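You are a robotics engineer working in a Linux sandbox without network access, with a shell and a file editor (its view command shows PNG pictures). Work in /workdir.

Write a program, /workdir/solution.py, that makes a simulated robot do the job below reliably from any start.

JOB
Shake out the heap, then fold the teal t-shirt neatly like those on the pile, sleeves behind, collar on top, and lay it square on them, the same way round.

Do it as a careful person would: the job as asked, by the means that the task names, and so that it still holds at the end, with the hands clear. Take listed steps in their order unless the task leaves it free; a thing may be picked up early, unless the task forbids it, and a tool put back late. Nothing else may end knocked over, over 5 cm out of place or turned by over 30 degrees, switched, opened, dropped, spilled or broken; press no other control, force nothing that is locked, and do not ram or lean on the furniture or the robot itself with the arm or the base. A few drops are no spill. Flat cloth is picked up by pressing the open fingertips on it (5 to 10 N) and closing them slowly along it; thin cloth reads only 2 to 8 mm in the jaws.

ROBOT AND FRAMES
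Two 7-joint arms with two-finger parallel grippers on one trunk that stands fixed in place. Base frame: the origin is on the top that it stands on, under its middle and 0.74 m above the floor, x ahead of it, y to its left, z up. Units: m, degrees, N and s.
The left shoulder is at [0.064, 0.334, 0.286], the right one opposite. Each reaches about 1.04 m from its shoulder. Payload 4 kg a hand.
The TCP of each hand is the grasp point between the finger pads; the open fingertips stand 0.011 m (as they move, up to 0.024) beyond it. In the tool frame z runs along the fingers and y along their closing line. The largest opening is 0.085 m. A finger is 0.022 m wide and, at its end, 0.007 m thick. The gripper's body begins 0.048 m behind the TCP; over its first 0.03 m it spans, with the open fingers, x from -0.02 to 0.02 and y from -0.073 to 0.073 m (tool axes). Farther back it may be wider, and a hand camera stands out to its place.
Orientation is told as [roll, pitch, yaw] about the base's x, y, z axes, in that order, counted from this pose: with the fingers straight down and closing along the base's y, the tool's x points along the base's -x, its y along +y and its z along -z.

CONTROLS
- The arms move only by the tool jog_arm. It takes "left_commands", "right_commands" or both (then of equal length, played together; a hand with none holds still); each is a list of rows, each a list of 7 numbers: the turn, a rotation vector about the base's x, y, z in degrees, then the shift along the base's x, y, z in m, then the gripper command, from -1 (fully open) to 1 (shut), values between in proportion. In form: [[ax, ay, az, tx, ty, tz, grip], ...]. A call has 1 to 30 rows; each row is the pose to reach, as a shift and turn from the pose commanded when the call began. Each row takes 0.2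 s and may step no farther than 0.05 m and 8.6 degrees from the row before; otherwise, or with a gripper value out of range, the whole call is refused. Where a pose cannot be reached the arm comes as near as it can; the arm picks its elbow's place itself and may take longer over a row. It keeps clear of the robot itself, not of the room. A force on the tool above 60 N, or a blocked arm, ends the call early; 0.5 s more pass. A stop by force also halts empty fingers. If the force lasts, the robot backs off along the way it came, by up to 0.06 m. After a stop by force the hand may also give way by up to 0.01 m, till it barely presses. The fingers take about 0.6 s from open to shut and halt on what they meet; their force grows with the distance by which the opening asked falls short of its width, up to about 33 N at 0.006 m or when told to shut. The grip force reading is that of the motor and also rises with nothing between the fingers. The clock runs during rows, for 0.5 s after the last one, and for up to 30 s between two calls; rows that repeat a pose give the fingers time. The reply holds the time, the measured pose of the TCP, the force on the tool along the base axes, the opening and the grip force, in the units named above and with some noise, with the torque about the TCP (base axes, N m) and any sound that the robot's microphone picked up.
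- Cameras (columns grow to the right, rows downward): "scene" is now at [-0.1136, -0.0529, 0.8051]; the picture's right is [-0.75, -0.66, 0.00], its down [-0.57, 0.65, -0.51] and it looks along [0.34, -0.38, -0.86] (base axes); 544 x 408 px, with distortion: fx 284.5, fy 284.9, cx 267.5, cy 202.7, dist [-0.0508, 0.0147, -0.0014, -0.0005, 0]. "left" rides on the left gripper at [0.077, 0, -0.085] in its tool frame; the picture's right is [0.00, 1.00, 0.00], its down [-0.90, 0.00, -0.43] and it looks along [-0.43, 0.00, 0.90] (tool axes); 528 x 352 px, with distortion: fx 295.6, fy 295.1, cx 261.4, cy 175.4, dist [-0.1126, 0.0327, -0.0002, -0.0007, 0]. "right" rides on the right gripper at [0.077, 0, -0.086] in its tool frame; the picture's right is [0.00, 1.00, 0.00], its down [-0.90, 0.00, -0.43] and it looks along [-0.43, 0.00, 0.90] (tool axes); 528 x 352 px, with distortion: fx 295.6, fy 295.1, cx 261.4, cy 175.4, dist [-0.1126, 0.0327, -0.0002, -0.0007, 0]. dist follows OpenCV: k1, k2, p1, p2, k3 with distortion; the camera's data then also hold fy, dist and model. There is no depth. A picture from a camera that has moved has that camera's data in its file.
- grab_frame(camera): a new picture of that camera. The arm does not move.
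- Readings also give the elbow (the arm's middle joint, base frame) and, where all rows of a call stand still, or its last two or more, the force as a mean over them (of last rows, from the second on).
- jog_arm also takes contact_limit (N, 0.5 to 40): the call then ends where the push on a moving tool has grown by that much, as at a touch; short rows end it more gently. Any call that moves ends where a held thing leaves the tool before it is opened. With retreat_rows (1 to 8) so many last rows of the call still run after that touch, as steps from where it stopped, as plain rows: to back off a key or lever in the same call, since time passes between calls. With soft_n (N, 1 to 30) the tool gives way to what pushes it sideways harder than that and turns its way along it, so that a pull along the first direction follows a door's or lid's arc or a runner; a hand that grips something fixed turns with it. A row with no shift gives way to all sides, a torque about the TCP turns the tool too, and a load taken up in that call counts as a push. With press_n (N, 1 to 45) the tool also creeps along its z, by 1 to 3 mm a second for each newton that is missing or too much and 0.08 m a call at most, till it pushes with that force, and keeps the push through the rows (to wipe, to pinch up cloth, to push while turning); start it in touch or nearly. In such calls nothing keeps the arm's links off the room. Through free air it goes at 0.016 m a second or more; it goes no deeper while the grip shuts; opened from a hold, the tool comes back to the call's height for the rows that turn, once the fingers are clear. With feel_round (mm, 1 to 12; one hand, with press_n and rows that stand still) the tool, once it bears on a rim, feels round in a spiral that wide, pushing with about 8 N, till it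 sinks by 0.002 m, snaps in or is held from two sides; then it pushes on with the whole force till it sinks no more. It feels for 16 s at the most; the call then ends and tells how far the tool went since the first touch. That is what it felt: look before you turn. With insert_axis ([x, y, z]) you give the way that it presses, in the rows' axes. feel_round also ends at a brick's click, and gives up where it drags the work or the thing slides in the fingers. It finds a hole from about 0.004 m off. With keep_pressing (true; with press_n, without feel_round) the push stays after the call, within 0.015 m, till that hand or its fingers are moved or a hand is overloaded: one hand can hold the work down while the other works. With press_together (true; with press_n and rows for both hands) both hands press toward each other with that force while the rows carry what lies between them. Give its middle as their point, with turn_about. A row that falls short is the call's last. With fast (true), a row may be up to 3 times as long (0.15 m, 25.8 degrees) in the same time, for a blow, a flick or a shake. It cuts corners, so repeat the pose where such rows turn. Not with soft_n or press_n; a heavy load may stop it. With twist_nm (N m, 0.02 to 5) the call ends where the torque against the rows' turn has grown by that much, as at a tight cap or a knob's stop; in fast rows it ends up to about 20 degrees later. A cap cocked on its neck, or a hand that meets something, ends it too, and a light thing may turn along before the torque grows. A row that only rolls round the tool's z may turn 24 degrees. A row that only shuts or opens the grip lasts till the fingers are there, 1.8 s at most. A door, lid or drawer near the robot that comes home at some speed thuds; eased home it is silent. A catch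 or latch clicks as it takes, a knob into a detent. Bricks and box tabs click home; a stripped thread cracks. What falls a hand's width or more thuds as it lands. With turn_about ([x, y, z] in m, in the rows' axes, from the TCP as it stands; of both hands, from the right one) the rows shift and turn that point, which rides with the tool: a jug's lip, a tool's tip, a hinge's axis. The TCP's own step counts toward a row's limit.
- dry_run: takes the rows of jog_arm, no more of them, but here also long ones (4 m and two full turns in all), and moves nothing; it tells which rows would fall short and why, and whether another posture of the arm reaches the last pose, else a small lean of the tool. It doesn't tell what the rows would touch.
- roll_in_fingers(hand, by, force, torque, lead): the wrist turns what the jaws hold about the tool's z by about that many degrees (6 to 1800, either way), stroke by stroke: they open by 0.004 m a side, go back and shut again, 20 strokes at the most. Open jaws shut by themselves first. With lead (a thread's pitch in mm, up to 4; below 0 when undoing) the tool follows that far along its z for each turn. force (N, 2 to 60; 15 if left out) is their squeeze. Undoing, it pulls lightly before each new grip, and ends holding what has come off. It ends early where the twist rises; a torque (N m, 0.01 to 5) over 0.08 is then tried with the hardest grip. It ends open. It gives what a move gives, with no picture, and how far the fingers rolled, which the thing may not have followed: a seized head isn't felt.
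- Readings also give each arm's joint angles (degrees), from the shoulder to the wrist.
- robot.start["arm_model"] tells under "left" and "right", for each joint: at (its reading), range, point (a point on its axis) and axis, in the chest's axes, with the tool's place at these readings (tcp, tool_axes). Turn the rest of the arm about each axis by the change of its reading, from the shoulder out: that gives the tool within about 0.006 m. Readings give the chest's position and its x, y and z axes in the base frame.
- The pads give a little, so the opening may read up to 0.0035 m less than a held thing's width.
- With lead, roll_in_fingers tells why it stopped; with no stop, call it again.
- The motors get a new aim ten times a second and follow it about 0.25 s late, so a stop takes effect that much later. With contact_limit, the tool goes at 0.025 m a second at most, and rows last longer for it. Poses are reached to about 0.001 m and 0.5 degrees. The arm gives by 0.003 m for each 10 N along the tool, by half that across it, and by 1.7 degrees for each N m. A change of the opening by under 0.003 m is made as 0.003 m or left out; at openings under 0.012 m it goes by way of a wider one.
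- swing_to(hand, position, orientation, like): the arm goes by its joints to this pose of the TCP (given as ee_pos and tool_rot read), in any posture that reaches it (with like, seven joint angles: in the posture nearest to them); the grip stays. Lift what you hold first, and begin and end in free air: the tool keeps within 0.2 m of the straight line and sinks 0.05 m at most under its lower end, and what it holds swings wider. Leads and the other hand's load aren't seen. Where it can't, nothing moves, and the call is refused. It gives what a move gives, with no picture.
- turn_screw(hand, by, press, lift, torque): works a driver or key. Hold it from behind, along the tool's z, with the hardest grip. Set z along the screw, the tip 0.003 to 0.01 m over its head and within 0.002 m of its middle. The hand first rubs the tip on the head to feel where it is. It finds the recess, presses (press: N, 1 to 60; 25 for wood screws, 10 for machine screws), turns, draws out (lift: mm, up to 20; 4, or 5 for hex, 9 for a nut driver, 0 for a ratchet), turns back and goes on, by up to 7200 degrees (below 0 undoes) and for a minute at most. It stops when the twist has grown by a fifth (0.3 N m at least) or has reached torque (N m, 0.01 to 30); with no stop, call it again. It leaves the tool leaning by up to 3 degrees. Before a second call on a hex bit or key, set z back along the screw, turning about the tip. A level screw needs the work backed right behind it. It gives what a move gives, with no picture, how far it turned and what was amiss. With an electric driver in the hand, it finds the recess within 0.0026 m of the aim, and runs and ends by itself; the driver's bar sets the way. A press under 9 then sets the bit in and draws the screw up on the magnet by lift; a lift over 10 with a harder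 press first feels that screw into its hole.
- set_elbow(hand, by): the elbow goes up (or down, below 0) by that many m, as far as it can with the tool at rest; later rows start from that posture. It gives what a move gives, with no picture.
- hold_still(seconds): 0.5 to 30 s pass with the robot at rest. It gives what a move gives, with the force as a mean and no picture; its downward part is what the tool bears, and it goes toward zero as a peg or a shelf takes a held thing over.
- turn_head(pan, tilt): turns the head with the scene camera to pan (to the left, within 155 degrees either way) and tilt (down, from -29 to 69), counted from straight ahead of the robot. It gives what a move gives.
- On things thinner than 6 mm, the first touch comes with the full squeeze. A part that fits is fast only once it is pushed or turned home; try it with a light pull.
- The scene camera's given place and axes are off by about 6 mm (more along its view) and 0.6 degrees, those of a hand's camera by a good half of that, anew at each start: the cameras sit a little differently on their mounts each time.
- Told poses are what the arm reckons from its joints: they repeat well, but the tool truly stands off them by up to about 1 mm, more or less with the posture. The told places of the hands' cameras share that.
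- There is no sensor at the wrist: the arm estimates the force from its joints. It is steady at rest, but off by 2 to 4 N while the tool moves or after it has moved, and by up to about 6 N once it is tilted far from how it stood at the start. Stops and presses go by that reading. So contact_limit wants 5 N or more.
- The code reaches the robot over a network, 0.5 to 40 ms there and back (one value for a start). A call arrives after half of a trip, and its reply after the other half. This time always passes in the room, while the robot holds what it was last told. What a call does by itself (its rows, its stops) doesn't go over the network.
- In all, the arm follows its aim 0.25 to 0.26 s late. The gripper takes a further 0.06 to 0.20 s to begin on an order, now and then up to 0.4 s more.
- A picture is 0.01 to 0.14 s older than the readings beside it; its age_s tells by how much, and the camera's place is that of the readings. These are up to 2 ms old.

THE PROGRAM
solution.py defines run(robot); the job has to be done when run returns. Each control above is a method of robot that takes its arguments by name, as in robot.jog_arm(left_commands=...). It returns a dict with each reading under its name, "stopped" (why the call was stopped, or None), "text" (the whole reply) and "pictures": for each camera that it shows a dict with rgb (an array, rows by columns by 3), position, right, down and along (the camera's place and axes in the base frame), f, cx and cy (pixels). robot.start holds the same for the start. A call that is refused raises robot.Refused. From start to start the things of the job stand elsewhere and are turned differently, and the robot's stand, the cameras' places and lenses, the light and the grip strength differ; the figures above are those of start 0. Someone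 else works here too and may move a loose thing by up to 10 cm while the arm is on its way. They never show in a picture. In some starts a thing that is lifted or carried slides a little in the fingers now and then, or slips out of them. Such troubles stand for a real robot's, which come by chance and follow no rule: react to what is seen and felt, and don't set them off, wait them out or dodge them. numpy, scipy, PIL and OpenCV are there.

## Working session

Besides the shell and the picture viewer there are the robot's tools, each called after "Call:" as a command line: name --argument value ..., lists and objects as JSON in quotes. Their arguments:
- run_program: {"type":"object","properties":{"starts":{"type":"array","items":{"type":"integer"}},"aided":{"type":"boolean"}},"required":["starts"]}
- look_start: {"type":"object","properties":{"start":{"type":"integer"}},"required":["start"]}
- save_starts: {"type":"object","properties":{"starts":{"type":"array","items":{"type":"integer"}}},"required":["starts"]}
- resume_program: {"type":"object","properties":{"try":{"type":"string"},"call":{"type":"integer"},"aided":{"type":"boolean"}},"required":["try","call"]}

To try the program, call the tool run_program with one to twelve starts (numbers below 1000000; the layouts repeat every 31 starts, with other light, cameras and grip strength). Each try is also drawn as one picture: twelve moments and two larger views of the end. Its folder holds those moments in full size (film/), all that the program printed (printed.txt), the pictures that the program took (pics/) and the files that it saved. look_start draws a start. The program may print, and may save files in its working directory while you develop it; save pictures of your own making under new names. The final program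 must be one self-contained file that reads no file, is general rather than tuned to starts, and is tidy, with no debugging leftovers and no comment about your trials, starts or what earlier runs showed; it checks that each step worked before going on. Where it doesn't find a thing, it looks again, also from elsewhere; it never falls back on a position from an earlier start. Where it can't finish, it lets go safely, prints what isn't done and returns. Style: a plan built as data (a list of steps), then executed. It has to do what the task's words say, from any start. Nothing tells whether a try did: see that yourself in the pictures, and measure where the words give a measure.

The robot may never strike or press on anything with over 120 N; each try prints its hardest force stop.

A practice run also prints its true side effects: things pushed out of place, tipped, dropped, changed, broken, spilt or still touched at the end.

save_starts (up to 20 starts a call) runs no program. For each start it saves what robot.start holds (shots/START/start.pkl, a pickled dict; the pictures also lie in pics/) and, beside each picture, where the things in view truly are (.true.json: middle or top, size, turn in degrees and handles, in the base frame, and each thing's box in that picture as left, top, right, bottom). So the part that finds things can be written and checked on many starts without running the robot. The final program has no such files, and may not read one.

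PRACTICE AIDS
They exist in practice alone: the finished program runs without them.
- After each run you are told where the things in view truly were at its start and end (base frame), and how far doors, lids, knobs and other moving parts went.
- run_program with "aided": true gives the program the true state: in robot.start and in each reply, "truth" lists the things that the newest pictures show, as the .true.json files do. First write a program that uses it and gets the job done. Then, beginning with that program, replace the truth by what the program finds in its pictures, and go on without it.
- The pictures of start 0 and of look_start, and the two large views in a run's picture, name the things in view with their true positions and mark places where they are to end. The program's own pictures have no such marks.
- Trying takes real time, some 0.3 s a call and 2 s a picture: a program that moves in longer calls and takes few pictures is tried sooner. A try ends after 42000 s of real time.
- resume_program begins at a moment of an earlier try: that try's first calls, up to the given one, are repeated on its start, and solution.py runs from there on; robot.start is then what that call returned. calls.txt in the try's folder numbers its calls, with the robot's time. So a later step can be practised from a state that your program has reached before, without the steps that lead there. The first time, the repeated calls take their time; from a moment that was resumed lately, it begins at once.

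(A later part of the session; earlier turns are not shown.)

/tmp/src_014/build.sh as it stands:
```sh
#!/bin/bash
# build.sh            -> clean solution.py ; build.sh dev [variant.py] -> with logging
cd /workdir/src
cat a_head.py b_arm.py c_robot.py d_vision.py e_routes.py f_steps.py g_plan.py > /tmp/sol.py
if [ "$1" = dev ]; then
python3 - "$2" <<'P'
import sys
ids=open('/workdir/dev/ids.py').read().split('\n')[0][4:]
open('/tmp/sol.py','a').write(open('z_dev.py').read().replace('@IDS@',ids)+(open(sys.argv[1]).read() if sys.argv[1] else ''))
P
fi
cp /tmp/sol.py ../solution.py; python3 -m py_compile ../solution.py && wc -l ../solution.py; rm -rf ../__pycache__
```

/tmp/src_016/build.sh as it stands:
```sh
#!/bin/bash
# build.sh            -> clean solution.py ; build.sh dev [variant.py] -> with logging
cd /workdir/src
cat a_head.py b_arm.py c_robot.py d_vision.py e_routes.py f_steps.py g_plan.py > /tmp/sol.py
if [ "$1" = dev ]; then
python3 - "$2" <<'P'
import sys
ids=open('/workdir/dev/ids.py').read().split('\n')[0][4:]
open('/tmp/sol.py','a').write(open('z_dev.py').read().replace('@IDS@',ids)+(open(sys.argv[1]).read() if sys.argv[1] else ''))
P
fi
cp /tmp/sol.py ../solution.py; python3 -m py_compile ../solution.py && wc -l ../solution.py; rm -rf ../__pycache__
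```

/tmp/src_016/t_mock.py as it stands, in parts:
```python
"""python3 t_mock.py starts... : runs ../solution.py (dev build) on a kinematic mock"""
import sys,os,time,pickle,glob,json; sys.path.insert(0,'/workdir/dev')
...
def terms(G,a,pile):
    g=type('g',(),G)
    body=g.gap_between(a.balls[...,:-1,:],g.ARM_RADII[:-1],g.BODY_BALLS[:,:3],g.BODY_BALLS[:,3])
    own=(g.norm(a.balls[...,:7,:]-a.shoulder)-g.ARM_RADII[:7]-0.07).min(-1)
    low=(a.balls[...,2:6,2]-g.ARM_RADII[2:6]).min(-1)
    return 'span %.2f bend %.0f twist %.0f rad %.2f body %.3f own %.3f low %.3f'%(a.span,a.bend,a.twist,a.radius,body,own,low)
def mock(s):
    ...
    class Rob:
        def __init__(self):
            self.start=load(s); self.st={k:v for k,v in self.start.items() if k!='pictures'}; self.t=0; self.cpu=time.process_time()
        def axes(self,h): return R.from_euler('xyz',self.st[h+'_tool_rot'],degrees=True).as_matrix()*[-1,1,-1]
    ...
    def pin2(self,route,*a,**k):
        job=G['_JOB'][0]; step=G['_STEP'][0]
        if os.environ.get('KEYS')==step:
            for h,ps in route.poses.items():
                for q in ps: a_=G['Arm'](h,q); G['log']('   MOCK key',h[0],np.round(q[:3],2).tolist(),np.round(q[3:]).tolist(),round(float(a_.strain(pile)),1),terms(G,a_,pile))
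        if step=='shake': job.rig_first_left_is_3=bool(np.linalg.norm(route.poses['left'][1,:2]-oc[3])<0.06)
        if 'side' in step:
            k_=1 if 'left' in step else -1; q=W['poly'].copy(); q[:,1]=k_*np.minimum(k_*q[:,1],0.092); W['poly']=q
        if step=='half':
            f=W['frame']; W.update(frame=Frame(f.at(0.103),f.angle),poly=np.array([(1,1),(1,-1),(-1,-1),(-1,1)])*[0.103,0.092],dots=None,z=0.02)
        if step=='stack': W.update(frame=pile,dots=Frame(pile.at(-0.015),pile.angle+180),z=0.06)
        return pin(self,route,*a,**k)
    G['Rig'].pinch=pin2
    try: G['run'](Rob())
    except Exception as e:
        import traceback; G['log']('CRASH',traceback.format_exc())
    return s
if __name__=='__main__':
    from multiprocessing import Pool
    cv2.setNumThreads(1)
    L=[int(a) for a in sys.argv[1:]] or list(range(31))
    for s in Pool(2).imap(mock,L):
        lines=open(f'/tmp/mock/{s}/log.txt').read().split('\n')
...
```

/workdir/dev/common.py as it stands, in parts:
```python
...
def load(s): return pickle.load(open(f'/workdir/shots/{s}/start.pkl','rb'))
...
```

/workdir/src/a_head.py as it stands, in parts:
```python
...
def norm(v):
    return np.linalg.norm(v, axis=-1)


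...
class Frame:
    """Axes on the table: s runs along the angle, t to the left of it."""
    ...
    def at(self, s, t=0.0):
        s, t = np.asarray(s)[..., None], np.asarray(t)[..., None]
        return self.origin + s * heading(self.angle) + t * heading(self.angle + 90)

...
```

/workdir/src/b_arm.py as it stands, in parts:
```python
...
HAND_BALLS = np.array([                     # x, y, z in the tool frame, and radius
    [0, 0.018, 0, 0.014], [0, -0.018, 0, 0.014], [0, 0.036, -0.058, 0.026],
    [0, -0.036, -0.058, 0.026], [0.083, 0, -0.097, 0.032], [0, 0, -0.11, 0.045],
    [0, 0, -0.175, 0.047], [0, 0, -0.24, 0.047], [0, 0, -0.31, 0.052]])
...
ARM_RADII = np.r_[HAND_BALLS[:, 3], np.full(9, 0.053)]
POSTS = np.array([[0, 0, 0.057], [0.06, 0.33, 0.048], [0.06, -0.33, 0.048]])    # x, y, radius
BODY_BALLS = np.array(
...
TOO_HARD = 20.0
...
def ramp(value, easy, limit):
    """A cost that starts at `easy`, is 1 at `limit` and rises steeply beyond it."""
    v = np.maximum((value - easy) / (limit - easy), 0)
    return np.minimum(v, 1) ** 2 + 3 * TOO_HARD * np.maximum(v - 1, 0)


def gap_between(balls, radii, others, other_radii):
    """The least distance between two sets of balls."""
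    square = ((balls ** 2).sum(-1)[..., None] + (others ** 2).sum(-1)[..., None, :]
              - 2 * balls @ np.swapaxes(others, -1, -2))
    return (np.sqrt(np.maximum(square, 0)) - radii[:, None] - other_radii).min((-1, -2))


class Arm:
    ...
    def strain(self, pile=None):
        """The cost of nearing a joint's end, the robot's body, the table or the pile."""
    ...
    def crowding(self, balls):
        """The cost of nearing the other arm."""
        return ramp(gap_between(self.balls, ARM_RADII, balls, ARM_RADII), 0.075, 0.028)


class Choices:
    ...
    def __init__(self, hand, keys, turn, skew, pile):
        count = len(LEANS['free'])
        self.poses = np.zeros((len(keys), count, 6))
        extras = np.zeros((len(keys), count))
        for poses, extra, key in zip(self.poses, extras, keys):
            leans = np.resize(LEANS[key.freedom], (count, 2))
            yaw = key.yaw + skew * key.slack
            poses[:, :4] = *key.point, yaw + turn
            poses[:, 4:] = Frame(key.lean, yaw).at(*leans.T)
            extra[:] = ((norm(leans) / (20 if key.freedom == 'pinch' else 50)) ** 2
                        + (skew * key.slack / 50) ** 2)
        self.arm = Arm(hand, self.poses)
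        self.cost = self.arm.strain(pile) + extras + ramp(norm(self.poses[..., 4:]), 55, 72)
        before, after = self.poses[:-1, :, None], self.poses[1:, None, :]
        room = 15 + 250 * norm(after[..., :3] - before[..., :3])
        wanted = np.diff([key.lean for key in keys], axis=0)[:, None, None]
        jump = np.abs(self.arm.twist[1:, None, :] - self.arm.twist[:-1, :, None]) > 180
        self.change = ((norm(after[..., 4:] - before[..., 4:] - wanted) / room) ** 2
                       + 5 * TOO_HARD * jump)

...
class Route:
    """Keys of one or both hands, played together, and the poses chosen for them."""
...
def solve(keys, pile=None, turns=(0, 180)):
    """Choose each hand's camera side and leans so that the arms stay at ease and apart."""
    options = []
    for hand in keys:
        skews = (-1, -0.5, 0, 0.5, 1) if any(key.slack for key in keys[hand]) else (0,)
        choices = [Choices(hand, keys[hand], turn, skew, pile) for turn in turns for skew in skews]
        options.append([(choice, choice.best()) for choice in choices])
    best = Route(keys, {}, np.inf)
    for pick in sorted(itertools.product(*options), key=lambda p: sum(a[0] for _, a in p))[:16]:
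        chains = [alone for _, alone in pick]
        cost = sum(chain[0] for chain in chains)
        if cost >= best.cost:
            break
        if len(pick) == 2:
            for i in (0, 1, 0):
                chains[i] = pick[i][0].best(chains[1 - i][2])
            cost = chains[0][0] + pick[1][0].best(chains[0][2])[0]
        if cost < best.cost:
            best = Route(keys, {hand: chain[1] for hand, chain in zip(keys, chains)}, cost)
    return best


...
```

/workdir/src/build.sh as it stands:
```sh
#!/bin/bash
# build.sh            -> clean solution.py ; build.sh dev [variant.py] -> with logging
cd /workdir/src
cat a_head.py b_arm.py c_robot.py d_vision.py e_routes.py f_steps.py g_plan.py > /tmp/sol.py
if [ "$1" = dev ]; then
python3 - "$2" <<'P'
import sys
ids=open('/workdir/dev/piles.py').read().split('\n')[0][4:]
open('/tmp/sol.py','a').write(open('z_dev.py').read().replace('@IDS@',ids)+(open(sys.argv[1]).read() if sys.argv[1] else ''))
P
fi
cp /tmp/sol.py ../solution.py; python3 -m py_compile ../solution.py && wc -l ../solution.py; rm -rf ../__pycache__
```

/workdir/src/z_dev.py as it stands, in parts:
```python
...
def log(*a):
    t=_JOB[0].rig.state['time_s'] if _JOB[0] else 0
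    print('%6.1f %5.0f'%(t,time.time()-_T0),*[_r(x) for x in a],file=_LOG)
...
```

```bash
cd /workdir/src; python3 - <<'E'
s=open('t_mock.py').read()
a=s.index("        if step=='half':"); b=s.index("        if step=='stack'")
s=s[:a]+"""        if step=='half':
            f=Frame(pile.at(-0.34),pile.angle) if job.on_pile else W['frame']; W.update(frame=Frame(f.at(0.34),f.angle),poly=np.array([(1,1),(1,-1),(-1,-1),(-1,1)])*[0.118,0.092],dots=Frame(f.at(0.325),f.angle+180),z=0.06 if job.on_pile else 0.02)
"""+s[b:]
s=s.replace("self.start=load(s); self.st=","self.start=dict(load(s),truth=tr); self.st=").replace("if k!='pictures'}","if k not in ('pictures','truth')}")
open('t_mock.py','w').write(s)
E
cat > v5.py <<'E'
_V={5:dict(half_inset=0.012),
    8:dict(half_inset=0.012,carry_apart=0.14,carry_gap=0.045),
    13:dict(half_inset=0.004,half_gap=0.036,carry_inset=-0.005,carry_gap=0.045),
    17:dict(half_inset=0.004,half_t=0.076,half_rise=0.12,carry_apart=0.15,carry_gap=0.045,carry_inset=0.0),
    27:dict(half_inset=0.02,half_rise=0.12,half_wider=0.005,carry_lean=20,carry_gap=0.075,carry_inset=0.0),
    20:dict(half_inset=0.012,half_wider=0.005,half_sweep=0.02,carry_apart=0.13,carry_gap=0.06,carry_lean=20),
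    0:dict(half_inset=0.012,half_t=0.076,carry_lean=55),
    14:dict(half_inset=0.012,half_lean=15,carry_z=0.05,carry_inset=0.015),
    1:dict(half_inset=0.012),3:dict(half_inset=0.012),16:dict(half_inset=0.02),21:dict(half_inset=0.004)}
def variant(s):
    d=_V.get(s,{})
    for k,x in d.items(): setattr(Tune,k,x)
    log('variant',s,d)
E
./build.sh dev v5.py; time OMP_NUM_THREADS=1 OPENBLAS_NUM_THREADS=1 python3 t_mock.py
```

```text
1527 ../solution.py
Giving up, as the cloth lies where the hands cannot get at it. Not done: fold it in half, collar on top; lay it square on the pile; see that it lies square on the pile
0 t 257.3 routes 10.9 4.6 0.1 0.5 11.5 0.0
1 t 217.3 routes 11.4 7.3 0.4 1.0 14.5
2 t 230.7 routes 4.1 15.2 0.4 0.6 14.1
3 t 199.0 routes 13.5 36.3 0.6 1.4 95.3 95.6 95.7 
      MOCK strain l,r,crowd ([32.2, 0.0, 0.0], 8, 25, 'shake', 'span 0.51 bend 81 twist 40 rad 0.43 body -0.003 own 0.251 low 0.296') 
      MOCK strain l,r,crowd ([0.2, 25.2, 0.3], 4, 5, 'spread', 'span 0.26 bend 13 twist -141 rad 0.26 body 0.001 own 0.140 low 0.062') 
      MOCK strain l,r,crowd ([0.2, 25.2, 0.3], 0, 4, 'spread', 'span 0.26 bend 13 twist -141 rad 0.26 body 0.001 own 0.140 low 0.062') 
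      MOCK strain l,r,crowd ([0.1, 9.5, 0.2], 0, 19, 'spread', 'span 0.26 bend 17 twist -140 rad 0.25 body 0.009 own 0.129 low 0.082') 
     OUBLE the cloth lies where the hands cannot get at it -> None l w0.0220 g0 z0.270 F[0.0, 0.0, 0.0] r w0.0850 g0 z0.335 F[0.0, 0.0, 0.0] 
     OUBLE the cloth lies where the hands cannot get at it -> None l w0.0350 g0 z0.270 F[0.0, 0.0, 0.0] r w0.0850 g0 z0.335 F[0.0, 0.0, 0.0] 
     OUBLE the cloth lies where the hands cannot get at it -> None l w0.0350 g0 z0.270 F[0.0, 0.0, 0.0] r w0.0850 g0 z0.335 F[0.0, 0.0, 0.0]
4 t 220.4 routes 3.3 22.7 0.0 0.5 14.4 
      MOCK strain l,r,crowd ([0.3, 0.9, 6.0], 4, 5, 'spread', 'span 0.27 bend 22 twist -130 rad 0.27 body 0.032 own 0.142 low 0.059') 
      MOCK strain l,r,crowd ([0.3, 0.9, 6.0], 0, 4, 'spread', 'span 0.27 bend 22 twist -130 rad 0.27 body 0.032 own 0.142 low 0.059')
5 t 258.3 routes 4.3 9.9 0.0 0.8 8.1 0.8 
      MOCK strain l,r,crowd ([168.6, 0.0, 0.0], 7, 18, 'spread', 'span 0.22 bend 39 twist 67 rad 0.22 body -0.034 own 0.091 low 0.036')
6 t 215.1 routes 11.9 7.8 0.0 0.3 13.0
7 t 257.2 routes 1.5 8.8 0.0 0.2 9.4 0.3 
      MOCK strain l,r,crowd ([93.3, 0.0, 0.0], 7, 18, 'spread', 'span 0.27 bend 45 twist 72 rad 0.27 body -0.031 own 0.120 low 0.035')
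8 t 265.0 routes 1.7 7.9 0.0 0.1 11.6 18.0
9 t 257.7 routes 3.1 9.4 0.2 1.1 13.1 0.5 
      MOCK strain l,r,crowd ([64.9, 0.0, 0.1], 6, 18, 'spread', 'span 0.22 bend 32 twist 51 rad 0.22 body 0.042 own 0.074 low 0.068') 
      MOCK strain l,r,crowd ([4.4, 0.2, 0.0], 23, 27, 'half', 'span 0.27 bend 51 twist 140 rad 0.27 body 0.011 own 0.094 low 0.092')
10 t 262.8 routes 1.6 9.4 0.0 0.7 8.1 0.4 
      MOCK strain l,r,crowd ([134.1, 0.0, 0.0], 8, 17, 'spread', 'span 0.24 bend 42 twist 69 rad 0.24 body -0.034 own 0.102 low 0.035')
11 t 268.7 routes 11.5 6.1 4.4 4.4 
     OUBLE the shirt doesn't lie flat -> spread l w0.0850 g0 z0.455 F[0.0, 0.0, 0.0] r w0.0850 g0 z0.270 F[0.0, 0.0, 0.0] 
     OUBLE the shirt doesn't lie flat -> spread l w0.0850 g0 z0.455 F[0.0, 0.0, 0.0] r w0.0850 g0 z0.270 F[0.0, 0.0, 0.0] 
     OUBLE the shirt doesn't lie flat -> spread l w0.0850 g0 z0.455 F[0.0, 0.0, 0.0] r w0.0850 g0 z0.270 F[0.0, 0.0, 0.0]
12 t 265.5 routes 4.2 8.8 0.1 0.9 9.7 0.3
13 t 258.2 routes 2.9 6.8 0.0 0.6 9.7 0.7
14 t 269.7 routes 8.8 5.4 3.5 3.2 6.9 2.9
15 t 259.0 routes 10.3 4.1 0.0 0.0 12.0 0.0
16 t 245.5 routes 13.8 8.8 0.4 1.7 12.9
17 t 274.3 routes 1.7 8.9 0.3 1.3 7.5 16.0
18 t 220.2 routes 12.2 13.6 0.1 0.9 13.6 
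      MOCK strain l,r,crowd ([0.0, 4.3, 0.7], 4, 5, 'spread', 'span 0.31 bend 27 twist -131 rad 0.31 body 0.011 own 0.177 low 0.059') 
      MOCK strain l,r,crowd ([0.0, 4.3, 0.7], 0, 4, 'spread', 'span 0.31 bend 27 twist -131 rad 0.31 body 0.011 own 0.177 low 0.059')
19 t 274.6 routes 3.3 4.8 0.0 0.0 9.3 0.2
20 t 273.7 routes 2.9 9.9 0.0 0.3 11.2 21.6 
      MOCK strain l,r,crowd ([159.8, 0.0, 0.0], 6, 20, 'spread', 'span 0.20 bend 38 twist 68 rad 0.20 body -0.016 own 0.070 low 0.061')
21 t 215.5 routes 7.2 12.0 0.6 1.4 21.2 
      MOCK strain l,r,crowd ([7.1, 1.0, 0.4], 4, 5, 'half', 'span 0.26 bend 30 twist 79 rad 0.26 body 0.050 own 0.159 low 0.041') 
      MOCK strain l,r,crowd ([7.1, 1.0, 0.4], 0, 4, 'half', 'span 0.26 bend 30 twist 79 rad 0.26 body 0.050 own 0.159 low 0.041')
22 t 263.1 routes 2.9 9.6 0.3 2.4 8.9 0.5
23 t 254.9 routes 2.1 7.8 0.3 0.5 27.0 0.4 
      MOCK strain l,r,crowd ([18.1, 0.1, 0.0], 23, 27, 'half', 'span 0.31 bend 55 twist 143 rad 0.31 body 0.004 own 0.128 low 0.092')
24 t 256.3 routes 2.9 8.3 0.1 0.3 16.8 0.1 
      MOCK strain l,r,crowd ([0.1, 5.8, 0.0], 0, 1, 'half', 'span 0.72 bend 88 twist -92 rad 0.70 body 0.032 own 0.590 low 0.181') 
      MOCK strain l,r,crowd ([0.1, 5.8, 0.0], 0, 1, 'half', 'span 0.72 bend 88 twist -92 rad 0.70 body 0.032 own 0.590 low 0.181')
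25 t 254.4 routes 1.7 8.9 0.0 0.3 8.6 0.3
26 t 226.3 routes 13.5 12.4 0.0 0.3 34.5 
      MOCK strain l,r,crowd ([13.5, 0.8, 4.1], 4, 5, 'half', 'span 0.25 bend 29 twist 66 rad 0.25 body 0.050 own 0.143 low 0.041') 
      MOCK strain l,r,crowd ([13.5, 0.8, 4.1], 0, 4, 'half', 'span 0.25 bend 29 twist 66 rad 0.25 body 0.050 own 0.143 low 0.041') 
      MOCK strain l,r,crowd ([9.8, 0.8, 1.0], 0, 17, 'half', 'span 0.26 bend 31 twist 66 rad 0.26 body 0.051 own 0.139 low 0.052')
27 t 258.3 routes 3.8 8.3 0.0 0.1 9.7 0.1
28 t 256.1 routes 12.3 4.5 0.0 0.0 12.4 0.0
29 t 256.3 routes 4.4 4.7 0.0 0.3 12.7 0.0
30 t 263.2 routes 10.9 3.4 3.2 3.8 11.8 0.1 
      MOCK strain l,r,crowd ([1.0, 5.9, 0.0], 4, 5, 'half', 'span 0.26 bend 6 twist -154 rad 0.26 body 0.053 own 0.180 low 0.061') 
      MOCK strain l,r,crowd ([1.0, 5.9, 0.0], 0, 4, 'half', 'span 0.26 bend 6 twist -154 rad 0.26 body 0.053 own 0.180 low 0.061')
real	4m27.183s
user	8m29.674s
sys	0m6.582s
```

```bash
cd /workdir/src; export OMP_NUM_THREADS=1 OPENBLAS_NUM_THREADS=1; grep -h lays /tmp/mock/{1,2,3,4,6,11,16,18,21,26,5,7,10,20}/log.txt | cut -c14-220; KEYS=spread python3 t_mock.py 5 >/dev/null; grep 'MOCK\|route\|taut' /tmp/mock/5/log.txt | cut -c14-200 | head -50;  KEYS=half python3 t_mock.py 26 >/dev/null; grep 'MOCK\|route\|taut' /tmp/mock/26/log.txt | cut -c14-200 | tail -32
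```

```text
   lays {True: ([0.125, 0.142], -47.081, True, 18.865), False: ([0.366, -0.264], 102.919, False, 137.496), 'shaken': ([0.224, 0.095], -57.081, True, 10.98)}
   lays {True: ([0.14, 0.121], -48.189, True, 18.007), False: ([0.514, -0.298], 131.811, False, 124.706), 'shaken': ([0.217, -0.295], 41.811, True, 12.876)}
   lays {True: ([0.076, 0.153], -39.881, True, 70.026), False: ([0.35, 0.19], -105.881, False, 157.392), 'shaken': ([0.129, -0.218], 44.119, True, 28.929)}
   lays {True: ([0.129, 0.081], -37.797, True, 18.767), False: ([0.541, -0.239], 142.203, False, 118.464), 'shaken': ([0.173, -0.257], 32.203, True, 14.08)}
   lays {True: ([0.156, 0.176], -45.94, True, 17.339), False: ([0.519, -0.199], 134.06, False, 112.454), 'shaken': ([0.179, -0.25], 54.06, True, 9.959)}
   lays {True: ([0.11, 0.126], -48.907, True, 31.715), False: ([0.405, 0.111], -124.907, False, 156.237), 'shaken': ([0.363, 0.069], -114.907, False, 13.616)}
   lays {True: ([0.162, 0.175], -52.32, True, 18.754), False: ([0.539, -0.117], 167.68, False, 131.921), 'shaken': ([0.224, 0.094], -52.32, True, 11.931)}
   lays {True: ([0.138, 0.168], -47.013, True, 17.534), False: ([0.566, -0.145], 162.987, False, 137.793), 'shaken': ([0.167, -0.216], 32.987, True, 11.773)}
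   lays {True: ([0.129, 0.063], -34.195, True, 21.341), False: ([0.584, -0.197], 155.805, False, 125.964), 'shaken': ([0.178, -0.26], 35.805, True, 12.435)}
   lays {True: ([0.109, 0.113], -40.821, True, 25.76), False: ([0.352, 0.169], -106.821, False, 161.168), 'shaken': ([0.156, -0.259], 43.179, True, 11.628)}
   lays {True: ([0.156, -0.118], 40.08, True, 10.189), False: ([0.616, 0.183], -159.92, False, 10.399), 'shaken': ([0.216, -0.018], 20.08, True, 8.383)}
   lays {True: ([0.104, 0.046], 6.09, True, 24.929), False: ([0.588, 0.218], -153.91, False, 10.922), 'shaken': ([0.228, 0.2], -43.91, True, 11.448)}
   lays {True: ([0.109, 0.079], 1.027, True, 36.231), False: ([0.607, 0.188], -158.973, False, 10.498), 'shaken': ([0.246, 0.221], -48.973, True, 11.806)}
   lays {True: ([0.369, 0.133], -81.297, True, 20.937), False: ([0.594, 0.246], -151.297, False, 12.031), 'shaken': ([0.284, 0.158], -61.297, True, 12.326)}
   route 4.3 l at [0.657, 0.119] yaw 39 lean 6/35 r at [0.5, -0.01] yaw 39 lean 6/19
   taut 0.448 l w0.0040 g30 z0.355 F[0.0, 0.0, 0.0] r w0.0040 g30 z0.355 F[0.0, 0.0, 0.0]
   route 9.9 l at [0.203, 0.122] yaw 300 lean 6/33 r at [0.298, -0.133] yaw 130 lean 6/35
   MOCK key l [0.2, 0.12, 0.17] [300.0, 0.0, 0.0] 0.0 span 0.32 bend 44 twist -4 rad 0.25 body 0.059 own 0.138 low 0.202
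   MOCK key l [0.2, 0.12, 0.03] [300.0, 3.0, -5.0] 0.1 span 0.29 bend 18 twist -4 rad 0.29 body 0.053 own 0.166 low 0.062
   MOCK key l [0.2, 0.12, 0.15] [297.0, 0.0, 0.0] 0.0 span 0.31 bend 39 twist -7 rad 0.25 body 0.059 own 0.139 low 0.182
   MOCK key l [0.28, 0.17, 0.26] [290.0, 5.0, 10.0] 0.0 span 0.39 bend 63 twist -47 rad 0.27 body 0.059 own 0.161 low 0.284
   MOCK key l [0.37, 0.22, 0.37] [290.0, -4.0, 10.0] 0.0 span 0.48 bend 78 twist -58 rad 0.29 body 0.059 own 0.226 low 0.398
   MOCK key l [0.45, 0.27, 0.48] [290.0, -4.0, 10.0] 0.0 span 0.61 bend 100 twist -68 rad 0.37 body 0.059 own 0.336 low 0.506
   MOCK key l [0.56, 0.33, 0.47] [290.0, -10.0, 5.0] 0.0 span 0.66 bend 98 twist -72 rad 0.45 body 0.057 own 0.421 low 0.496
   MOCK key l [0.56, 0.33, 0.44] [290.0, -10.0, 5.0] 0.0 span 0.64 bend 92 twist -72 rad 0.45 body 0.057 own 0.408 low 0.466
   MOCK key l [0.46, 0.29, 0.33] [290.0, 0.0, 0.0] 0.0 span 0.54 bend 80 twist -64 rad 0.40 body 0.058 own 0.290 low 0.363
   MOCK key l [0.36, 0.25, 0.22] [290.0, 0.0, 0.0] 0.0 span 0.40 bend 57 twist -55 rad 0.31 body 0.059 own 0.186 low 0.256
   MOCK key l [0.25, 0.21, 0.12] [290.0, 6.0, -14.0] 0.0 span 0.32 bend 45 twist -28 rad 0.30 body 0.057 own 0.143 low 0.147
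   MOCK key l [0.16, 0.18, 0.04] [290.0, -1.0, -33.0] 0.0 span 0.33 bend 43 twist 7 rad 0.33 body 0.049 own 0.166 low 0.043
   MOCK key l [0.16, 0.18, 0.04] [290.0, -1.0, -33.0] 0.0 span 0.33 bend 43 twist 7 rad 0.33 body 0.049 own 0.166 low 0.043
   MOCK key l [0.14, 0.17, 0.04] [290.0, -1.0, -33.0] 0.0 span 0.34 bend 43 twist 10 rad 0.34 body 0.049 own 0.166 low 0.043
   MOCK key l [0.14, 0.17, 0.18] [290.0, -18.0, -15.0] 0.0 span 0.30 bend 57 twist 27 rad 0.24 body 0.059 own 0.078 low 0.189
   MOCK key r [0.3, -0.13, 0.17] [130.0, 4.0, -5.0] 0.0 span 0.37 bend 47 twist 97 rad 0.31 body 0.058 own 0.184 low 0.202
   MOCK key r [0.3, -0.13, 0.03] [130.0, 4.0, -5.0] 0.0 span 0.32 bend 17 twist 97 rad 0.31 body 0.053 own 0.204 low 0.062
   MOCK key r [0.3, -0.13, 0.15] [124.0, -2.0, -11.0] 0.0 span 0.32 bend 32 twist 92 rad 0.27 body 0.059 own 0.170 low 0.176
   MOCK key r [0.38, -0.09, 0.26] [110.0, -5.0, -10.0] 0.0 span 0.45 bend 55 twist 77 rad 0.35 body 0.059 own 0.263 low 0.284
   MOCK key r [0.46, -0.04, 0.37] [110.0, -5.0, -10.0] 0.0 span 0.59 bend 78 twist 77 rad 0.44 body 0.057 own 0.375 low 0.393
   MOCK key r [0.54, 0.01, 0.48] [110.0, -21.0, -8.0] 0.1 span 0.67 bend 87 twist 72 rad 0.48 body 0.055 own 0.487 low 0.489
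   MOCK key r [0.67, 0.04, 0.47] [110.0, -33.0, -12.0] 0.4 span 0.69 bend 73 twist 78 rad 0.54 body 0.052 own 0.578 low 0.471
   MOCK key r [0.67, 0.04, 0.44] [110.0, -33.0, -12.0] 0.1 span 0.68 bend 66 twist 78 rad 0.54 body 0.053 own 0.565 low 0.441
   MOCK key r [0.57, 0.0, 0.33] [110.0, -10.0, -4.0] 0.0 span 0.65 bend 79 twist 76 rad 0.55 body 0.052 own 0.473 low 0.355
   MOCK key r [0.47, -0.03, 0.22] [110.0, 0.0, 0.0] 0.0 span 0.56 bend 68 twist 74 rad 0.50 body 0.054 own 0.372 low 0.256
   MOCK key r [0.36, -0.07, 0.12] [110.0, -4.0, -1.0] 0.0 span 0.40 bend 35 twist 68 rad 0.37 body 0.056 own 0.264 low 0.147
   MOCK key r [0.26, -0.11, 0.04] [110.0, 5.0, 2.0] 0.0 span 0.33 bend 23 twist 65 rad 0.33 body 0.053 own 0.207 low 0.064
   MOCK key r [0.26, -0.11, 0.04] [110.0, 5.0, 2.0] 0.0 span 0.33 bend 23 twist 65 rad 0.33 body 0.053 own 0.207 low 0.064
   MOCK key r [0.24, -0.12, 0.04] [110.0, 5.0, 2.0] 0.0 span 0.31 bend 20 twist 63 rad 0.30 body 0.053 own 0.186 low 0.064
   MOCK key r [0.24, -0.12, 0.18] [110.0, -8.0, -3.0] 0.0 span 0.31 bend 38 twist 56 rad 0.24 body 0.059 own 0.149 low 0.201
   taut 0.305 l w0.0040 g30 z0.475 F[0.0, 0.0, 0.0] r w0.0040 g30 z0.475 F[0.0, 0.0, 0.0]
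   MOCK strain l,r,crowd ([168.6, 0.0, 0.0], 7, 18, 'spread', 'span 0.22 bend 39 twist 67 rad 0.22 body -0.034 own 0.091 low 0.036')
   route 0.0 l at [0.552, -0.068] yaw 20 lean 0/35 r at [0.266, -0.109] yaw 20 lean 0/35
   route 0.8 l at [0.406, 0.333] yaw 20 lean 0/35 r at [0.16, 0.18] yaw 20 lean 0/35
   route 8.1 r at [0.588, 0.098] yaw -70 lean 6/11 l at [0.541, 0.229] yaw 110 lean 6/50
   route 0.8 r at [0.37, 0.092] yaw -70 lean 0/33
   route 12.4 l at [0.276, -0.332] yaw -66 lean 6/35 r at [0.089, -0.136] yaw -46 lean 18/30
   taut 0.305 l w0.0040 g30 z0.475 F[0.0, 0.0, 0.0] r w0.0040 g30 z0.475 F[0.0, 0.0, 0.0]
   route 0.0 l at [0.337, 0.153] yaw -41 lean 0/35 r at [0.535, -0.051] yaw -41 lean 0/35
   route 0.3 l at [0.081, -0.144] yaw -41 lean 0/35 r at [0.333, -0.285] yaw -41 lean 6/35
   route 34.5 l at [0.198, 0.129] yaw 49 lean 30/35 r at [0.107, 0.022] yaw 49 lean 6/11
   MOCK key l [0.2, 0.13, 0.17] [49.0, 16.0, 18.0] 0.0 span 0.30 bend 48 twist 74 rad 0.24 body 0.059 own 0.117 low 0.193
   MOCK key l [0.2, 0.13, 0.03] [49.0, 20.0, 23.0] 13.5 span 0.25 bend 29 twist 66 rad 0.25 body 0.050 own 0.143 low 0.041
   MOCK key l [0.21, 0.12, 0.16] [53.0, 21.0, 28.0] 0.0 span 0.30 bend 52 twist 65 rad 0.27 body 0.058 own 0.136 low 0.160
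   MOCK key l [0.22, 0.08, 0.22] [53.0, 21.0, 28.0] 0.0 span 0.34 bend 61 twist 72 rad 0.28 body 0.059 own 0.152 low 0.225
   MOCK key l [0.24, 0.07, 0.2] [53.0, 21.0, 28.0] 0.0 span 0.35 bend 58 twist 73 rad 0.31 body 0.058 own 0.179 low 0.201
   MOCK key l [0.29, 0.02, 0.18] [53.0, 21.0, 28.0] 0.0 span 0.40 bend 57 twist 76 rad 0.38 body 0.056 own 0.251 low 0.178
   MOCK key l [0.36, -0.02, 0.16] [53.0, 21.0, 28.0] 0.0 span 0.47 bend 59 twist 79 rad 0.46 body 0.052 own 0.333 low 0.156
   MOCK key l [0.43, -0.08, 0.12] [53.0, 21.0, 28.0] 0.0 span 0.55 bend 62 twist 81 rad 0.54 body 0.046 own 0.422 low 0.123
   MOCK key l [0.48, -0.11, 0.09] [53.0, 21.0, 28.0] 0.0 span 0.60 bend 65 twist 81 rad 0.60 body 0.041 own 0.482 low 0.092
   MOCK key l [0.48, -0.11, 0.09] [53.0, 21.0, 28.0] 0.0 span 0.60 bend 65 twist 81 rad 0.60 body 0.041 own 0.482 low 0.092
   MOCK key l [0.5, -0.13, 0.09] [53.0, 21.0, 28.0] 0.0 span 0.64 bend 70 twist 82 rad 0.64 body 0.038 own 0.517 low 0.092
   MOCK key l [0.5, -0.13, 0.23] [53.0, 21.0, 28.0] 0.0 span 0.67 bend 84 twist 82 rad 0.64 body 0.043 own 0.504 low 0.232
   MOCK key r [0.11, 0.02, 0.17] [49.0, -4.0, -5.0] 0.0 span 0.38 bend 42 twist -36 rad 0.33 body 0.039 own 0.228 low 0.202
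   MOCK key r [0.11, 0.02, 0.03] [49.0, 4.0, 5.0] 0.8 span 0.39 bend 30 twist -30 rad 0.38 body 0.015 own 0.263 low 0.062
   MOCK key r [0.12, 0.01, 0.16] [53.0, -7.0, -9.0] 0.0 span 0.34 bend 33 twist -31 rad 0.29 body 0.040 own 0.201 low 0.191
   MOCK key r [0.13, -0.03, 0.22] [53.0, -7.0, -9.0] 0.0 span 0.35 bend 46 twist -28 rad 0.26 body 0.059 own 0.179 low 0.256
   MOCK key r [0.15, -0.05, 0.2] [53.0, -7.0, -9.0] 0.0 span 0.33 bend 40 twist -23 rad 0.24 body 0.059 own 0.165 low 0.232
   MOCK key r [0.21, -0.09, 0.18] [53.0, -7.0, -9.0] 0.1 span 0.30 bend 33 twist -6 rad 0.23 body 0.059 own 0.143 low 0.209
   MOCK key r [0.27, -0.14, 0.16] [53.0, -7.0, -9.0] 0.1 span 0.29 bend 28 twist 14 rad 0.23 body 0.059 own 0.143 low 0.187
   MOCK key r [0.34, -0.19, 0.12] [53.0, -7.0, -9.0] 0.0 span 0.30 bend 23 twist 32 rad 0.27 body 0.058 own 0.172 low 0.154
   MOCK key r [0.39, -0.22, 0.09] [53.0, -7.0, -9.0] 0.0 span 0.32 bend 20 twist 41 rad 0.30 body 0.056 own 0.205 low 0.123
   MOCK key r [0.39, -0.22, 0.09] [53.0, -7.0, -9.0] 0.0 span 0.32 bend 20 twist 41 rad 0.30 body 0.056 own 0.205 low 0.123
   MOCK key r [0.42, -0.24, 0.09] [53.0, -7.0, -9.0] 0.0 span 0.34 bend 23 twist 46 rad 0.33 body 0.056 own 0.228 low 0.123
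   MOCK key r [0.42, -0.24, 0.23] [53.0, -7.0, -9.0] 0.0 span 0.41 bend 51 twist 46 rad 0.33 body 0.059 own 0.242 low 0.263
   MOCK strain l,r,crowd ([13.5, 0.8, 4.1], 4, 5, 'half', 'span 0.25 bend 29 twist 66 rad 0.25 body 0.050 own 0.143 low 0.041')
   MOCK strain l,r,crowd ([13.5, 0.8, 4.1], 0, 4, 'half', 'span 0.25 bend 29 twist 66 rad 0.25 body 0.050 own 0.143 low 0.041')
   MOCK strain l,r,crowd ([9.8, 0.8, 1.0], 0, 17, 'half', 'span 0.26 bend 31 twist 66 rad 0.26 body 0.051 own 0.139 low 0.052')
```

```bash
cd /workdir/src; export OMP_NUM_THREADS=1 OPENBLAS_NUM_THREADS=1; python3 - <<'E'
s=open('t_mock.py').read()
s=s.replace("    G['Rig'].pinch=pin2\n","""    G['Rig'].pinch=pin2
    ron=J.route_on
    def ron2(self,keys):
        r=ron(self,keys)
        if os.environ.get('KEYS')=='on':
            for h,ps in r.poses.items():
                for q in ps: a_=G['Arm'](h,q); G['log']('   MOCK key',h[0],np.round(q[:3],2).tolist(),np.round(q[3:]).tolist(),round(float(a_.strain(pile)),1),terms(G,a_,pile))
        return r
    J.route_on=ron2
""")
open('t_mock.py','w').write(s)
E
KEYS=on python3 t_mock.py 5 >/dev/null; grep 'MOCK\|route\|taut' /tmp/mock/5/log.txt | cut -c14-200 | tail -27 | head -12
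```

```text
   MOCK key r [0.56, -0.05, 0.48] [110.0, -21.0, -8.0] 0.0 span 0.66 bend 84 twist 80 rad 0.46 body 0.056 own 0.473 low 0.489
   taut 0.305 l w0.0040 g30 z0.475 F[0.0, 0.0, 0.0] r w0.0040 g30 z0.475 F[0.0, 0.0, 0.0]
   MOCK key l [0.44, 0.28, 0.48] [-70.0, -3.0, 8.0] 0.0 span 0.62 bend 101 twist -68 rad 0.37 body 0.059 own 0.333 low 0.506
   MOCK key l [0.56, 0.32, 0.47] [-70.0, -10.0, 5.0] 0.0 span 0.66 bend 98 twist -72 rad 0.45 body 0.056 own 0.422 low 0.496
   MOCK key l [0.56, 0.32, 0.44] [-70.0, -10.0, 5.0] 0.0 span 0.64 bend 92 twist -72 rad 0.45 body 0.057 own 0.409 low 0.466
   MOCK key l [0.46, 0.29, 0.33] [-70.0, 0.0, 0.0] 0.0 span 0.54 bend 80 twist -64 rad 0.41 body 0.058 own 0.292 low 0.363
   MOCK key l [0.36, 0.25, 0.22] [-70.0, 0.0, 0.0] 0.0 span 0.40 bend 57 twist -55 rad 0.31 body 0.059 own 0.189 low 0.256
   MOCK key l [0.25, 0.21, 0.12] [-70.0, -10.0, -15.0] 0.4 span 0.28 bend 37 twist -13 rad 0.25 body 0.058 own 0.117 low 0.137
   MOCK key l [0.16, 0.17, 0.04] [-70.0, -63.0, -4.0] 5.6 span 0.27 bend 45 twist 84 rad 0.25 body 0.034 own 0.128 low 0.005
   MOCK key l [0.16, 0.17, 0.04] [-70.0, -63.0, -4.0] 5.6 span 0.27 bend 45 twist 84 rad 0.25 body 0.034 own 0.128 low 0.005
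   MOCK key l [0.14, 0.17, 0.04] [-70.0, -63.0, -4.0] 5.6 span 0.29 bend 48 twist 86 rad 0.27 body 0.017 own 0.140 low 0.005
   MOCK key l [0.14, 0.17, 0.18] [-70.0, -28.0, -10.0] 0.5 span 0.28 bend 57 twist 42 rad 0.23 body 0.041 own 0.070 low 0.181
```

```bash
cd /workdir; grep -n 'STOP\|REFUSED\|NOTE' runs/016_start36/log.txt runs/016_start47/log.txt | cut -c1-260 | grep -v 'force on the tool'; grep -A12 'STEP stack' runs/016_start36/log.txt | cut -c1-220 | head -24; tail -22 runs/016_start36/calls.txt | cut -c1-200; ls runs/016_start36/film
```

```text
runs/016_start36/log.txt:90: 276.1  2653    NOTE left hand out of reach, approached as far as the arm can: row 1 (row 1: the arm would meet the other arm; short by 0.005 m and 2.0 degrees)
runs/016_start36/log.txt:91: 276.1  2653    NOTE right hand out of reach, approached as far as the arm can: row 1 (row 1: the arm would meet the other arm; short by 0.006 m and 3.0 degrees)
runs/016_start36/log.txt:92: 276.1  2654    REFUSED jog_arm None 0 the robot refused a move (row 1 steps farther than a row can; nothing moved)
runs/016_start36/log.txt:95: 278.1  2675    REFUSED swing_to left [0.44, 0.33, 0.27] the robot refused a move (it found no way there; nothing moved)
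runs/016_start47/log.txt:24:  65.9    89    STOP jog_arm stopped in row 5 (left hand): the arm was blocked (arm near the other arm); the commanded pose is now the measured one
 244.7  2499 STEP stack
 253.5  2507    fingers l w0.0224 g0 z0.270 F[0.6, -1.0, 0.5] r w0.0851 g0 z0.335 F[-1.9, -1.3, -0.7]
 253.5  2507    truth own [[0.188, 0.016, 0.009], [0.209, -0.06, 0.02], [0.248, 0.025, 0.013], [0.264, 0.015, 0.007]] neck [0.201, -0.07, 0.004] top 0.051 open 0.28 corners [[0.259, -0.119, 0.006], [0.4, -0.006, 0.018], 
 253.5  2507    look v09_stack.png right eye [0.241, 0.0, 0.441]
 253.5  2507    outline s -0.0 0.209 len 0.396 0.03:-102/78 0.06:-103/105 0.12:-103/99 0.18:-100/102 0.24:nan/nan 0.30:nan/nan 0.36:nan/nan 0.40:nan/nan
 253.5  2507    route 62.3 r at [0.293, 0.128] yaw 491 lean 18/35 l at [0.381, 0.025] yaw 671 lean 0/58
 265.1  2516    fingers l w0.0224 g0 z0.170 F[0.2, 1.4, 0.6] r w0.0851 g0 z0.170 F[-0.6, -2.0, -0.6]
 265.1  2516    shift right 0.004
 266.3  2517    fingers l w0.0851 g0 z0.170 F[0.2, 1.3, 0.6] r w0.0851 g0 z0.170 F[-0.6, -2.0, -0.6]
 266.3  2518    shift left 0.006
 269.8  2557    fingers l w0.0040 g43 z0.033 F[0.2, 1.7, 6.5] r w0.0048 g43 z0.033 F[-2.5, -2.2, 7.5]
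 276.1  2653    NOTE left hand out of reach, approached as far as the arm can: row 1 (row 1: the arm would meet the other arm; short by 0.005 m and 2.0 degrees)
 276.1  2653    NOTE right hand out of reach, approached as far as the arm can: row 1 (row 1: the arm would meet the other arm; short by 0.006 m and 3.0 degrees)
--
 278.1  2674 STEP stack
 278.1  2675    REFUSED swing_to left [0.44, 0.33, 0.27] the robot refused a move (it found no way there; nothing moved)
 284.3  2686    fingers l w0.0352 g0 z0.270 F[0.4, -0.9, 0.3] r w0.0851 g0 z0.275 F[-0.3, 1.2, 1.1]
 284.3  2686    truth own [[0.287, -0.026, 0.002], [0.317, -0.22, 0.002], [0.347, -0.115, 0.009], [0.343, -0.086, 0.01]] neck [0.374, -0.124, 0.002] top 0.097 open 0.19 corners [[0.381, -0.213, 0.025], [0.41, -0.016, 0.0
 284.3  2686    look v10_stack.png right eye [0.279, 0.017, 0.38]
 291.9  2693    fingers l w0.0851 g0 z0.275 F[0.9, -0.6, 0.1] r w0.0851 g0 z0.270 F[-0.5, 0.5, -2.3]
 291.9  2693    truth own [[0.287, -0.026, 0.002], [0.317, -0.22, 0.002], [0.347, -0.115, 0.009], [0.343, -0.086, 0.01]] neck [0.374, -0.124, 0.002] top 0.097 open 0.19 corners [[0.381, -0.213, 0.025], [0.41, -0.016, 0.0
 291.9  2693    look v11_stack.png left eye [0.348, -0.109, 0.381]
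 291.9  2693 TROUBLE I can't make out the shirt's sides -> shake l w0.0851 g0 z0.275 F[0.9, -0.6, 0.1] r w0.0851 g0 z0.270 F[-0.5, 0.5, -2.3]
 293.4  2695 STEP shake
131 342.1 s grab_frame
132 347.0 s swing_to
133 349.6 s swing_to
134 350.9 s jog_arm
135 351.0 s grab_frame
136 351.7 s jog_arm
137 351.8 s grab_frame
138 353.3 s jog_arm
139 359.5 s jog_arm
140 365.6 s jog_arm
141 369.3 s jog_arm
142 371.4 s jog_arm
143 374.9 s jog_arm
144 381.6 s jog_arm
145 385.0 s swing_to
146 386.2 s jog_arm
147 386.2 s grab_frame
148 389.9 s swing_to
149 394.3 s swing_to
150 395.6 s jog_arm
151 395.6 s grab_frame
152 397.3 s jog_arm
00_0s.png
01_16s.png
02_54s.png
03_74s.png
04_95s.png
05_119s.png
06_163s.png
07_197s.png
08_233s.png
09_280s.png
10_351s.png
11_397s.png
```

```bash
cd /workdir/src; python3 - <<'E'
def sub(f,a,b,n=1):
    s=open(f).read(); assert s.count(a)>=1,(f,a); open(f,'w').write(s.replace(a,b) if n==0 else s.replace(a,b,n))
sub('b_arm.py','return ramp(gap_between(self.balls, ARM_RADII, balls, ARM_RADII), 0.075, 0.028)','return ramp(gap_between(self.balls, WARY_RADII, balls, WARY_RADII), 0.055, 0.018)')
sub('b_arm.py',"POSTS = np.array(","WARY_RADII = np.r_[HAND_BALLS[:, 3], np.full(9, 0.068)]     # the elbows may drift\nPOSTS = np.array(")
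sub('b_arm.py','''        room = 15 + 250 * norm(after[..., :3] - before[..., :3])''','''        room = 15 + 170 * norm(after[..., :3] - before[..., :3])''')
sub('b_arm.py','''        self.change = ((norm(after[..., 4:] - before[..., 4:] - wanted) / room) ** 2
                       + 5 * TOO_HARD * jump)''','''        sway = (norm(after[..., 4:] - before[..., 4:] - wanted) / room) ** 2
        self.change = sway + sway ** 2 / 2 + 5 * TOO_HARD * jump''')
sub('b_arm.py','''        chains = [alone for _, alone in pick]
        cost = sum(chain[0] for chain in chains)
        if cost >= best.cost:
            break
        if len(pick) == 2:
            for i in (0, 1, 0):
                chains[i] = pick[i][0].best(chains[1 - i][2])
            cost = chains[0][0] + pick[1][0].best(chains[0][2])[0]
        if cost < best.cost:
            best = Route(keys, {hand: chain[1] for hand, chain in zip(keys, chains)}, cost)
    return best
''','''        choices, alone = zip(*pick)
        least = sum(chain[0] for chain in alone)
        for first in range(len(pick)):      # the hand that gives way first
            if least + 3 * first >= best.cost:
                break
            chains = list(alone)
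            if len(pick) == 2:
                for i in (first, 1 - first, first, 1 - first):
                    chains[i] = choices[i].best(chains[1 - i][2])
            cost = sum(chain[0] for chain in chains)
            if cost < best.cost:
                best = Route(keys, {hand: chain[1] for hand, chain in zip(keys, chains)}, cost)
    return best
''')
E
./build.sh dev v5.py; export OMP_NUM_THREADS=1 OPENBLAS_NUM_THREADS=1; time python3 t_mock.py 1 3 4 5 7 8 9 10 11 17 20 21 23 26 0 14 16 27 13; grep -h -B1 -A3 'STEP measure' /tmp/mock/11/log.txt | cut -c1-200 | head
```

```text
1530 ../solution.py
Giving up, as the cloth lies where the hands cannot get at it. Not done: fold it in half, collar on top; lay it square on the pile; see that it lies square on the pile
Giving up, as the shirt doesn't lie flat. Not done: see that it lies flat; fold one side and its sleeve onto the back; fold the other side onto the back; fold it in half, collar on top; lay it square on the pile; see that it lies square on the pile
1 t 218.7 routes 11.4 7.1 0.5 1.1 13.1
3 t 201.1 routes 12.3 38.3 0.6 1.4 116.9 117.3 117.4 
      MOCK strain l,r,crowd ([32.2, 0.0, 0.0], 8, 26, 'shake', 'span 0.51 bend 81 twist 40 rad 0.43 body -0.003 own 0.251 low 0.296') 
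      MOCK strain l,r,crowd ([0.1, 25.2, 0.7], 4, 5, 'spread', 'span 0.26 bend 13 twist -141 rad 0.26 body 0.001 own 0.140 low 0.062') 
      MOCK strain l,r,crowd ([0.1, 25.2, 0.7], 0, 4, 'spread', 'span 0.26 bend 13 twist -141 rad 0.26 body 0.001 own 0.140 low 0.062') 
      MOCK strain l,r,crowd ([0.1, 9.5, 0.6], 0, 19, 'spread', 'span 0.26 bend 17 twist -140 rad 0.25 body 0.009 own 0.129 low 0.082') 
     OUBLE the cloth lies where the hands cannot get at it -> None l w0.0220 g0 z0.270 F[0.0, 0.0, 0.0] r w0.0850 g0 z0.335 F[0.0, 0.0, 0.0] 
     OUBLE the cloth lies where the hands cannot get at it -> None l w0.0350 g0 z0.270 F[0.0, 0.0, 0.0] r w0.0850 g0 z0.335 F[0.0, 0.0, 0.0] 
     OUBLE the cloth lies where the hands cannot get at it -> None l w0.0350 g0 z0.270 F[0.0, 0.0, 0.0] r w0.0850 g0 z0.335 F[0.0, 0.0, 0.0]
4 t 223.5 routes 6.0 8.1 0.0 0.5 12.4
5 t 259.8 routes 4.1 8.4 0.0 0.7 8.2 0.9
7 t 258.1 routes 1.0 8.1 0.0 0.1 9.5 0.3
8 t 274.1 routes 2.5 7.9 0.0 2.0 8.4 14.7
9 t 258.9 routes 2.8 8.2 0.2 1.0 13.3 0.6 
      MOCK strain l,r,crowd ([4.4, 0.2, 0.0], 23, 27, 'half', 'span 0.27 bend 51 twist 140 rad 0.27 body 0.011 own 0.094 low 0.092')
10 t 262.5 routes 1.0 8.0 0.0 0.6 8.2 0.5
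11 t 267.6 routes 11.2 7.1 4.7 4.7 
     OUBLE the shirt doesn't lie flat -> spread l w0.0850 g0 z0.455 F[0.0, 0.0, 0.0] r w0.0850 g0 z0.270 F[0.0, 0.0, 0.0] 
     OUBLE the shirt doesn't lie flat -> spread l w0.0850 g0 z0.455 F[0.0, 0.0, 0.0] r w0.0850 g0 z0.270 F[0.0, 0.0, 0.0] 
     OUBLE the shirt doesn't lie flat -> spread l w0.0850 g0 z0.455 F[0.0, 0.0, 0.0] r w0.0850 g0 z0.270 F[0.0, 0.0, 0.0]
17 t 273.9 routes 1.1 8.2 0.3 1.2 7.7 11.4
20 t 274.4 routes 2.5 8.9 0.0 0.2 11.6 15.5
21 t 221.2 routes 11.8 9.4 0.6 2.0 19.5 
      MOCK strain l,r,crowd ([7.1, 1.0, 0.1], 4, 5, 'half', 'span 0.26 bend 30 twist 79 rad 0.26 body 0.050 own 0.159 low 0.041') 
      MOCK strain l,r,crowd ([7.1, 1.0, 0.1], 0, 4, 'half', 'span 0.26 bend 30 twist 79 rad 0.26 body 0.050 own 0.159 low 0.041')
23 t 259.5 routes 1.9 7.1 0.3 0.6 27.2 0.4 
      MOCK strain l,r,crowd ([18.1, 0.1, 0.0], 23, 27, 'half', 'span 0.31 bend 55 twist 143 rad 0.31 body 0.004 own 0.128 low 0.092')
26 t 228.5 routes 11.9 14.2 0.0 0.3 27.3 
      MOCK strain l,r,crowd ([13.5, 0.8, 0.6], 4, 5, 'half', 'span 0.25 bend 29 twist 66 rad 0.25 body 0.050 own 0.143 low 0.041') 
      MOCK strain l,r,crowd ([13.5, 0.8, 0.6], 0, 4, 'half', 'span 0.25 bend 29 twist 66 rad 0.25 body 0.050 own 0.143 low 0.041') 
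      MOCK strain l,r,crowd ([12.0, 0.8, 0.6], 0, 17, 'half', 'span 0.26 bend 30 twist 67 rad 0.25 body 0.051 own 0.138 low 0.055')
0 t 260.5 routes 10.6 3.9 0.1 0.4 9.4 0.0
14 t 266.1 routes 4.8 7.0 1.3 1.9 10.7 2.9
16 t 247.5 routes 13.2 8.9 0.5 1.9 10.2
27 t 261.2 routes 2.7 8.2 0.0 0.1 10.0 0.1
13 t 265.0 routes 1.5 8.3 0.0 0.4 9.8 0.8
 107.5    10    taut 0.305 l w0.0040 g30 z0.475 F[0.0, 0.0, 0.0] r w0.0040 g30 z0.475 F[0.0, 0.0, 0.0]
 115.8    10 STEP measure
 126.5    10    fingers l w0.0300 g0 z0.270 F[0.0, 0.0, 0.0] r w0.0850 g0 z0.275 F[0.0, 0.0, 0.0]
 126.5    10    look v05_measure.png right eye [0.286, -0.082, 0.38]
 137.3    11    fingers l w0.0850 g0 z0.455 F[0.0, 0.0, 0.0] r w0.0850 g0 z0.270 F[0.0, 0.0, 0.0]
--
 169.0    12    taut 0.305 l w0.0040 g30 z0.475 F[0.0, 0.0, 0.0] r w0.0040 g30 z0.475 F[0.0, 0.0, 0.0]
 177.2    12 STEP measure
 187.9    12    fingers l w0.0300 g0 z0.270 F[0.0, 0.0, 0.0] r w0.0850 g0 z0.275 F[0.0, 0.0, 0.0]
 187.9    12    look v09_measure.png right eye [0.286, -0.082, 0.38]
real	3m22.479s
user	5m56.893s
sys	0m6.925s
```

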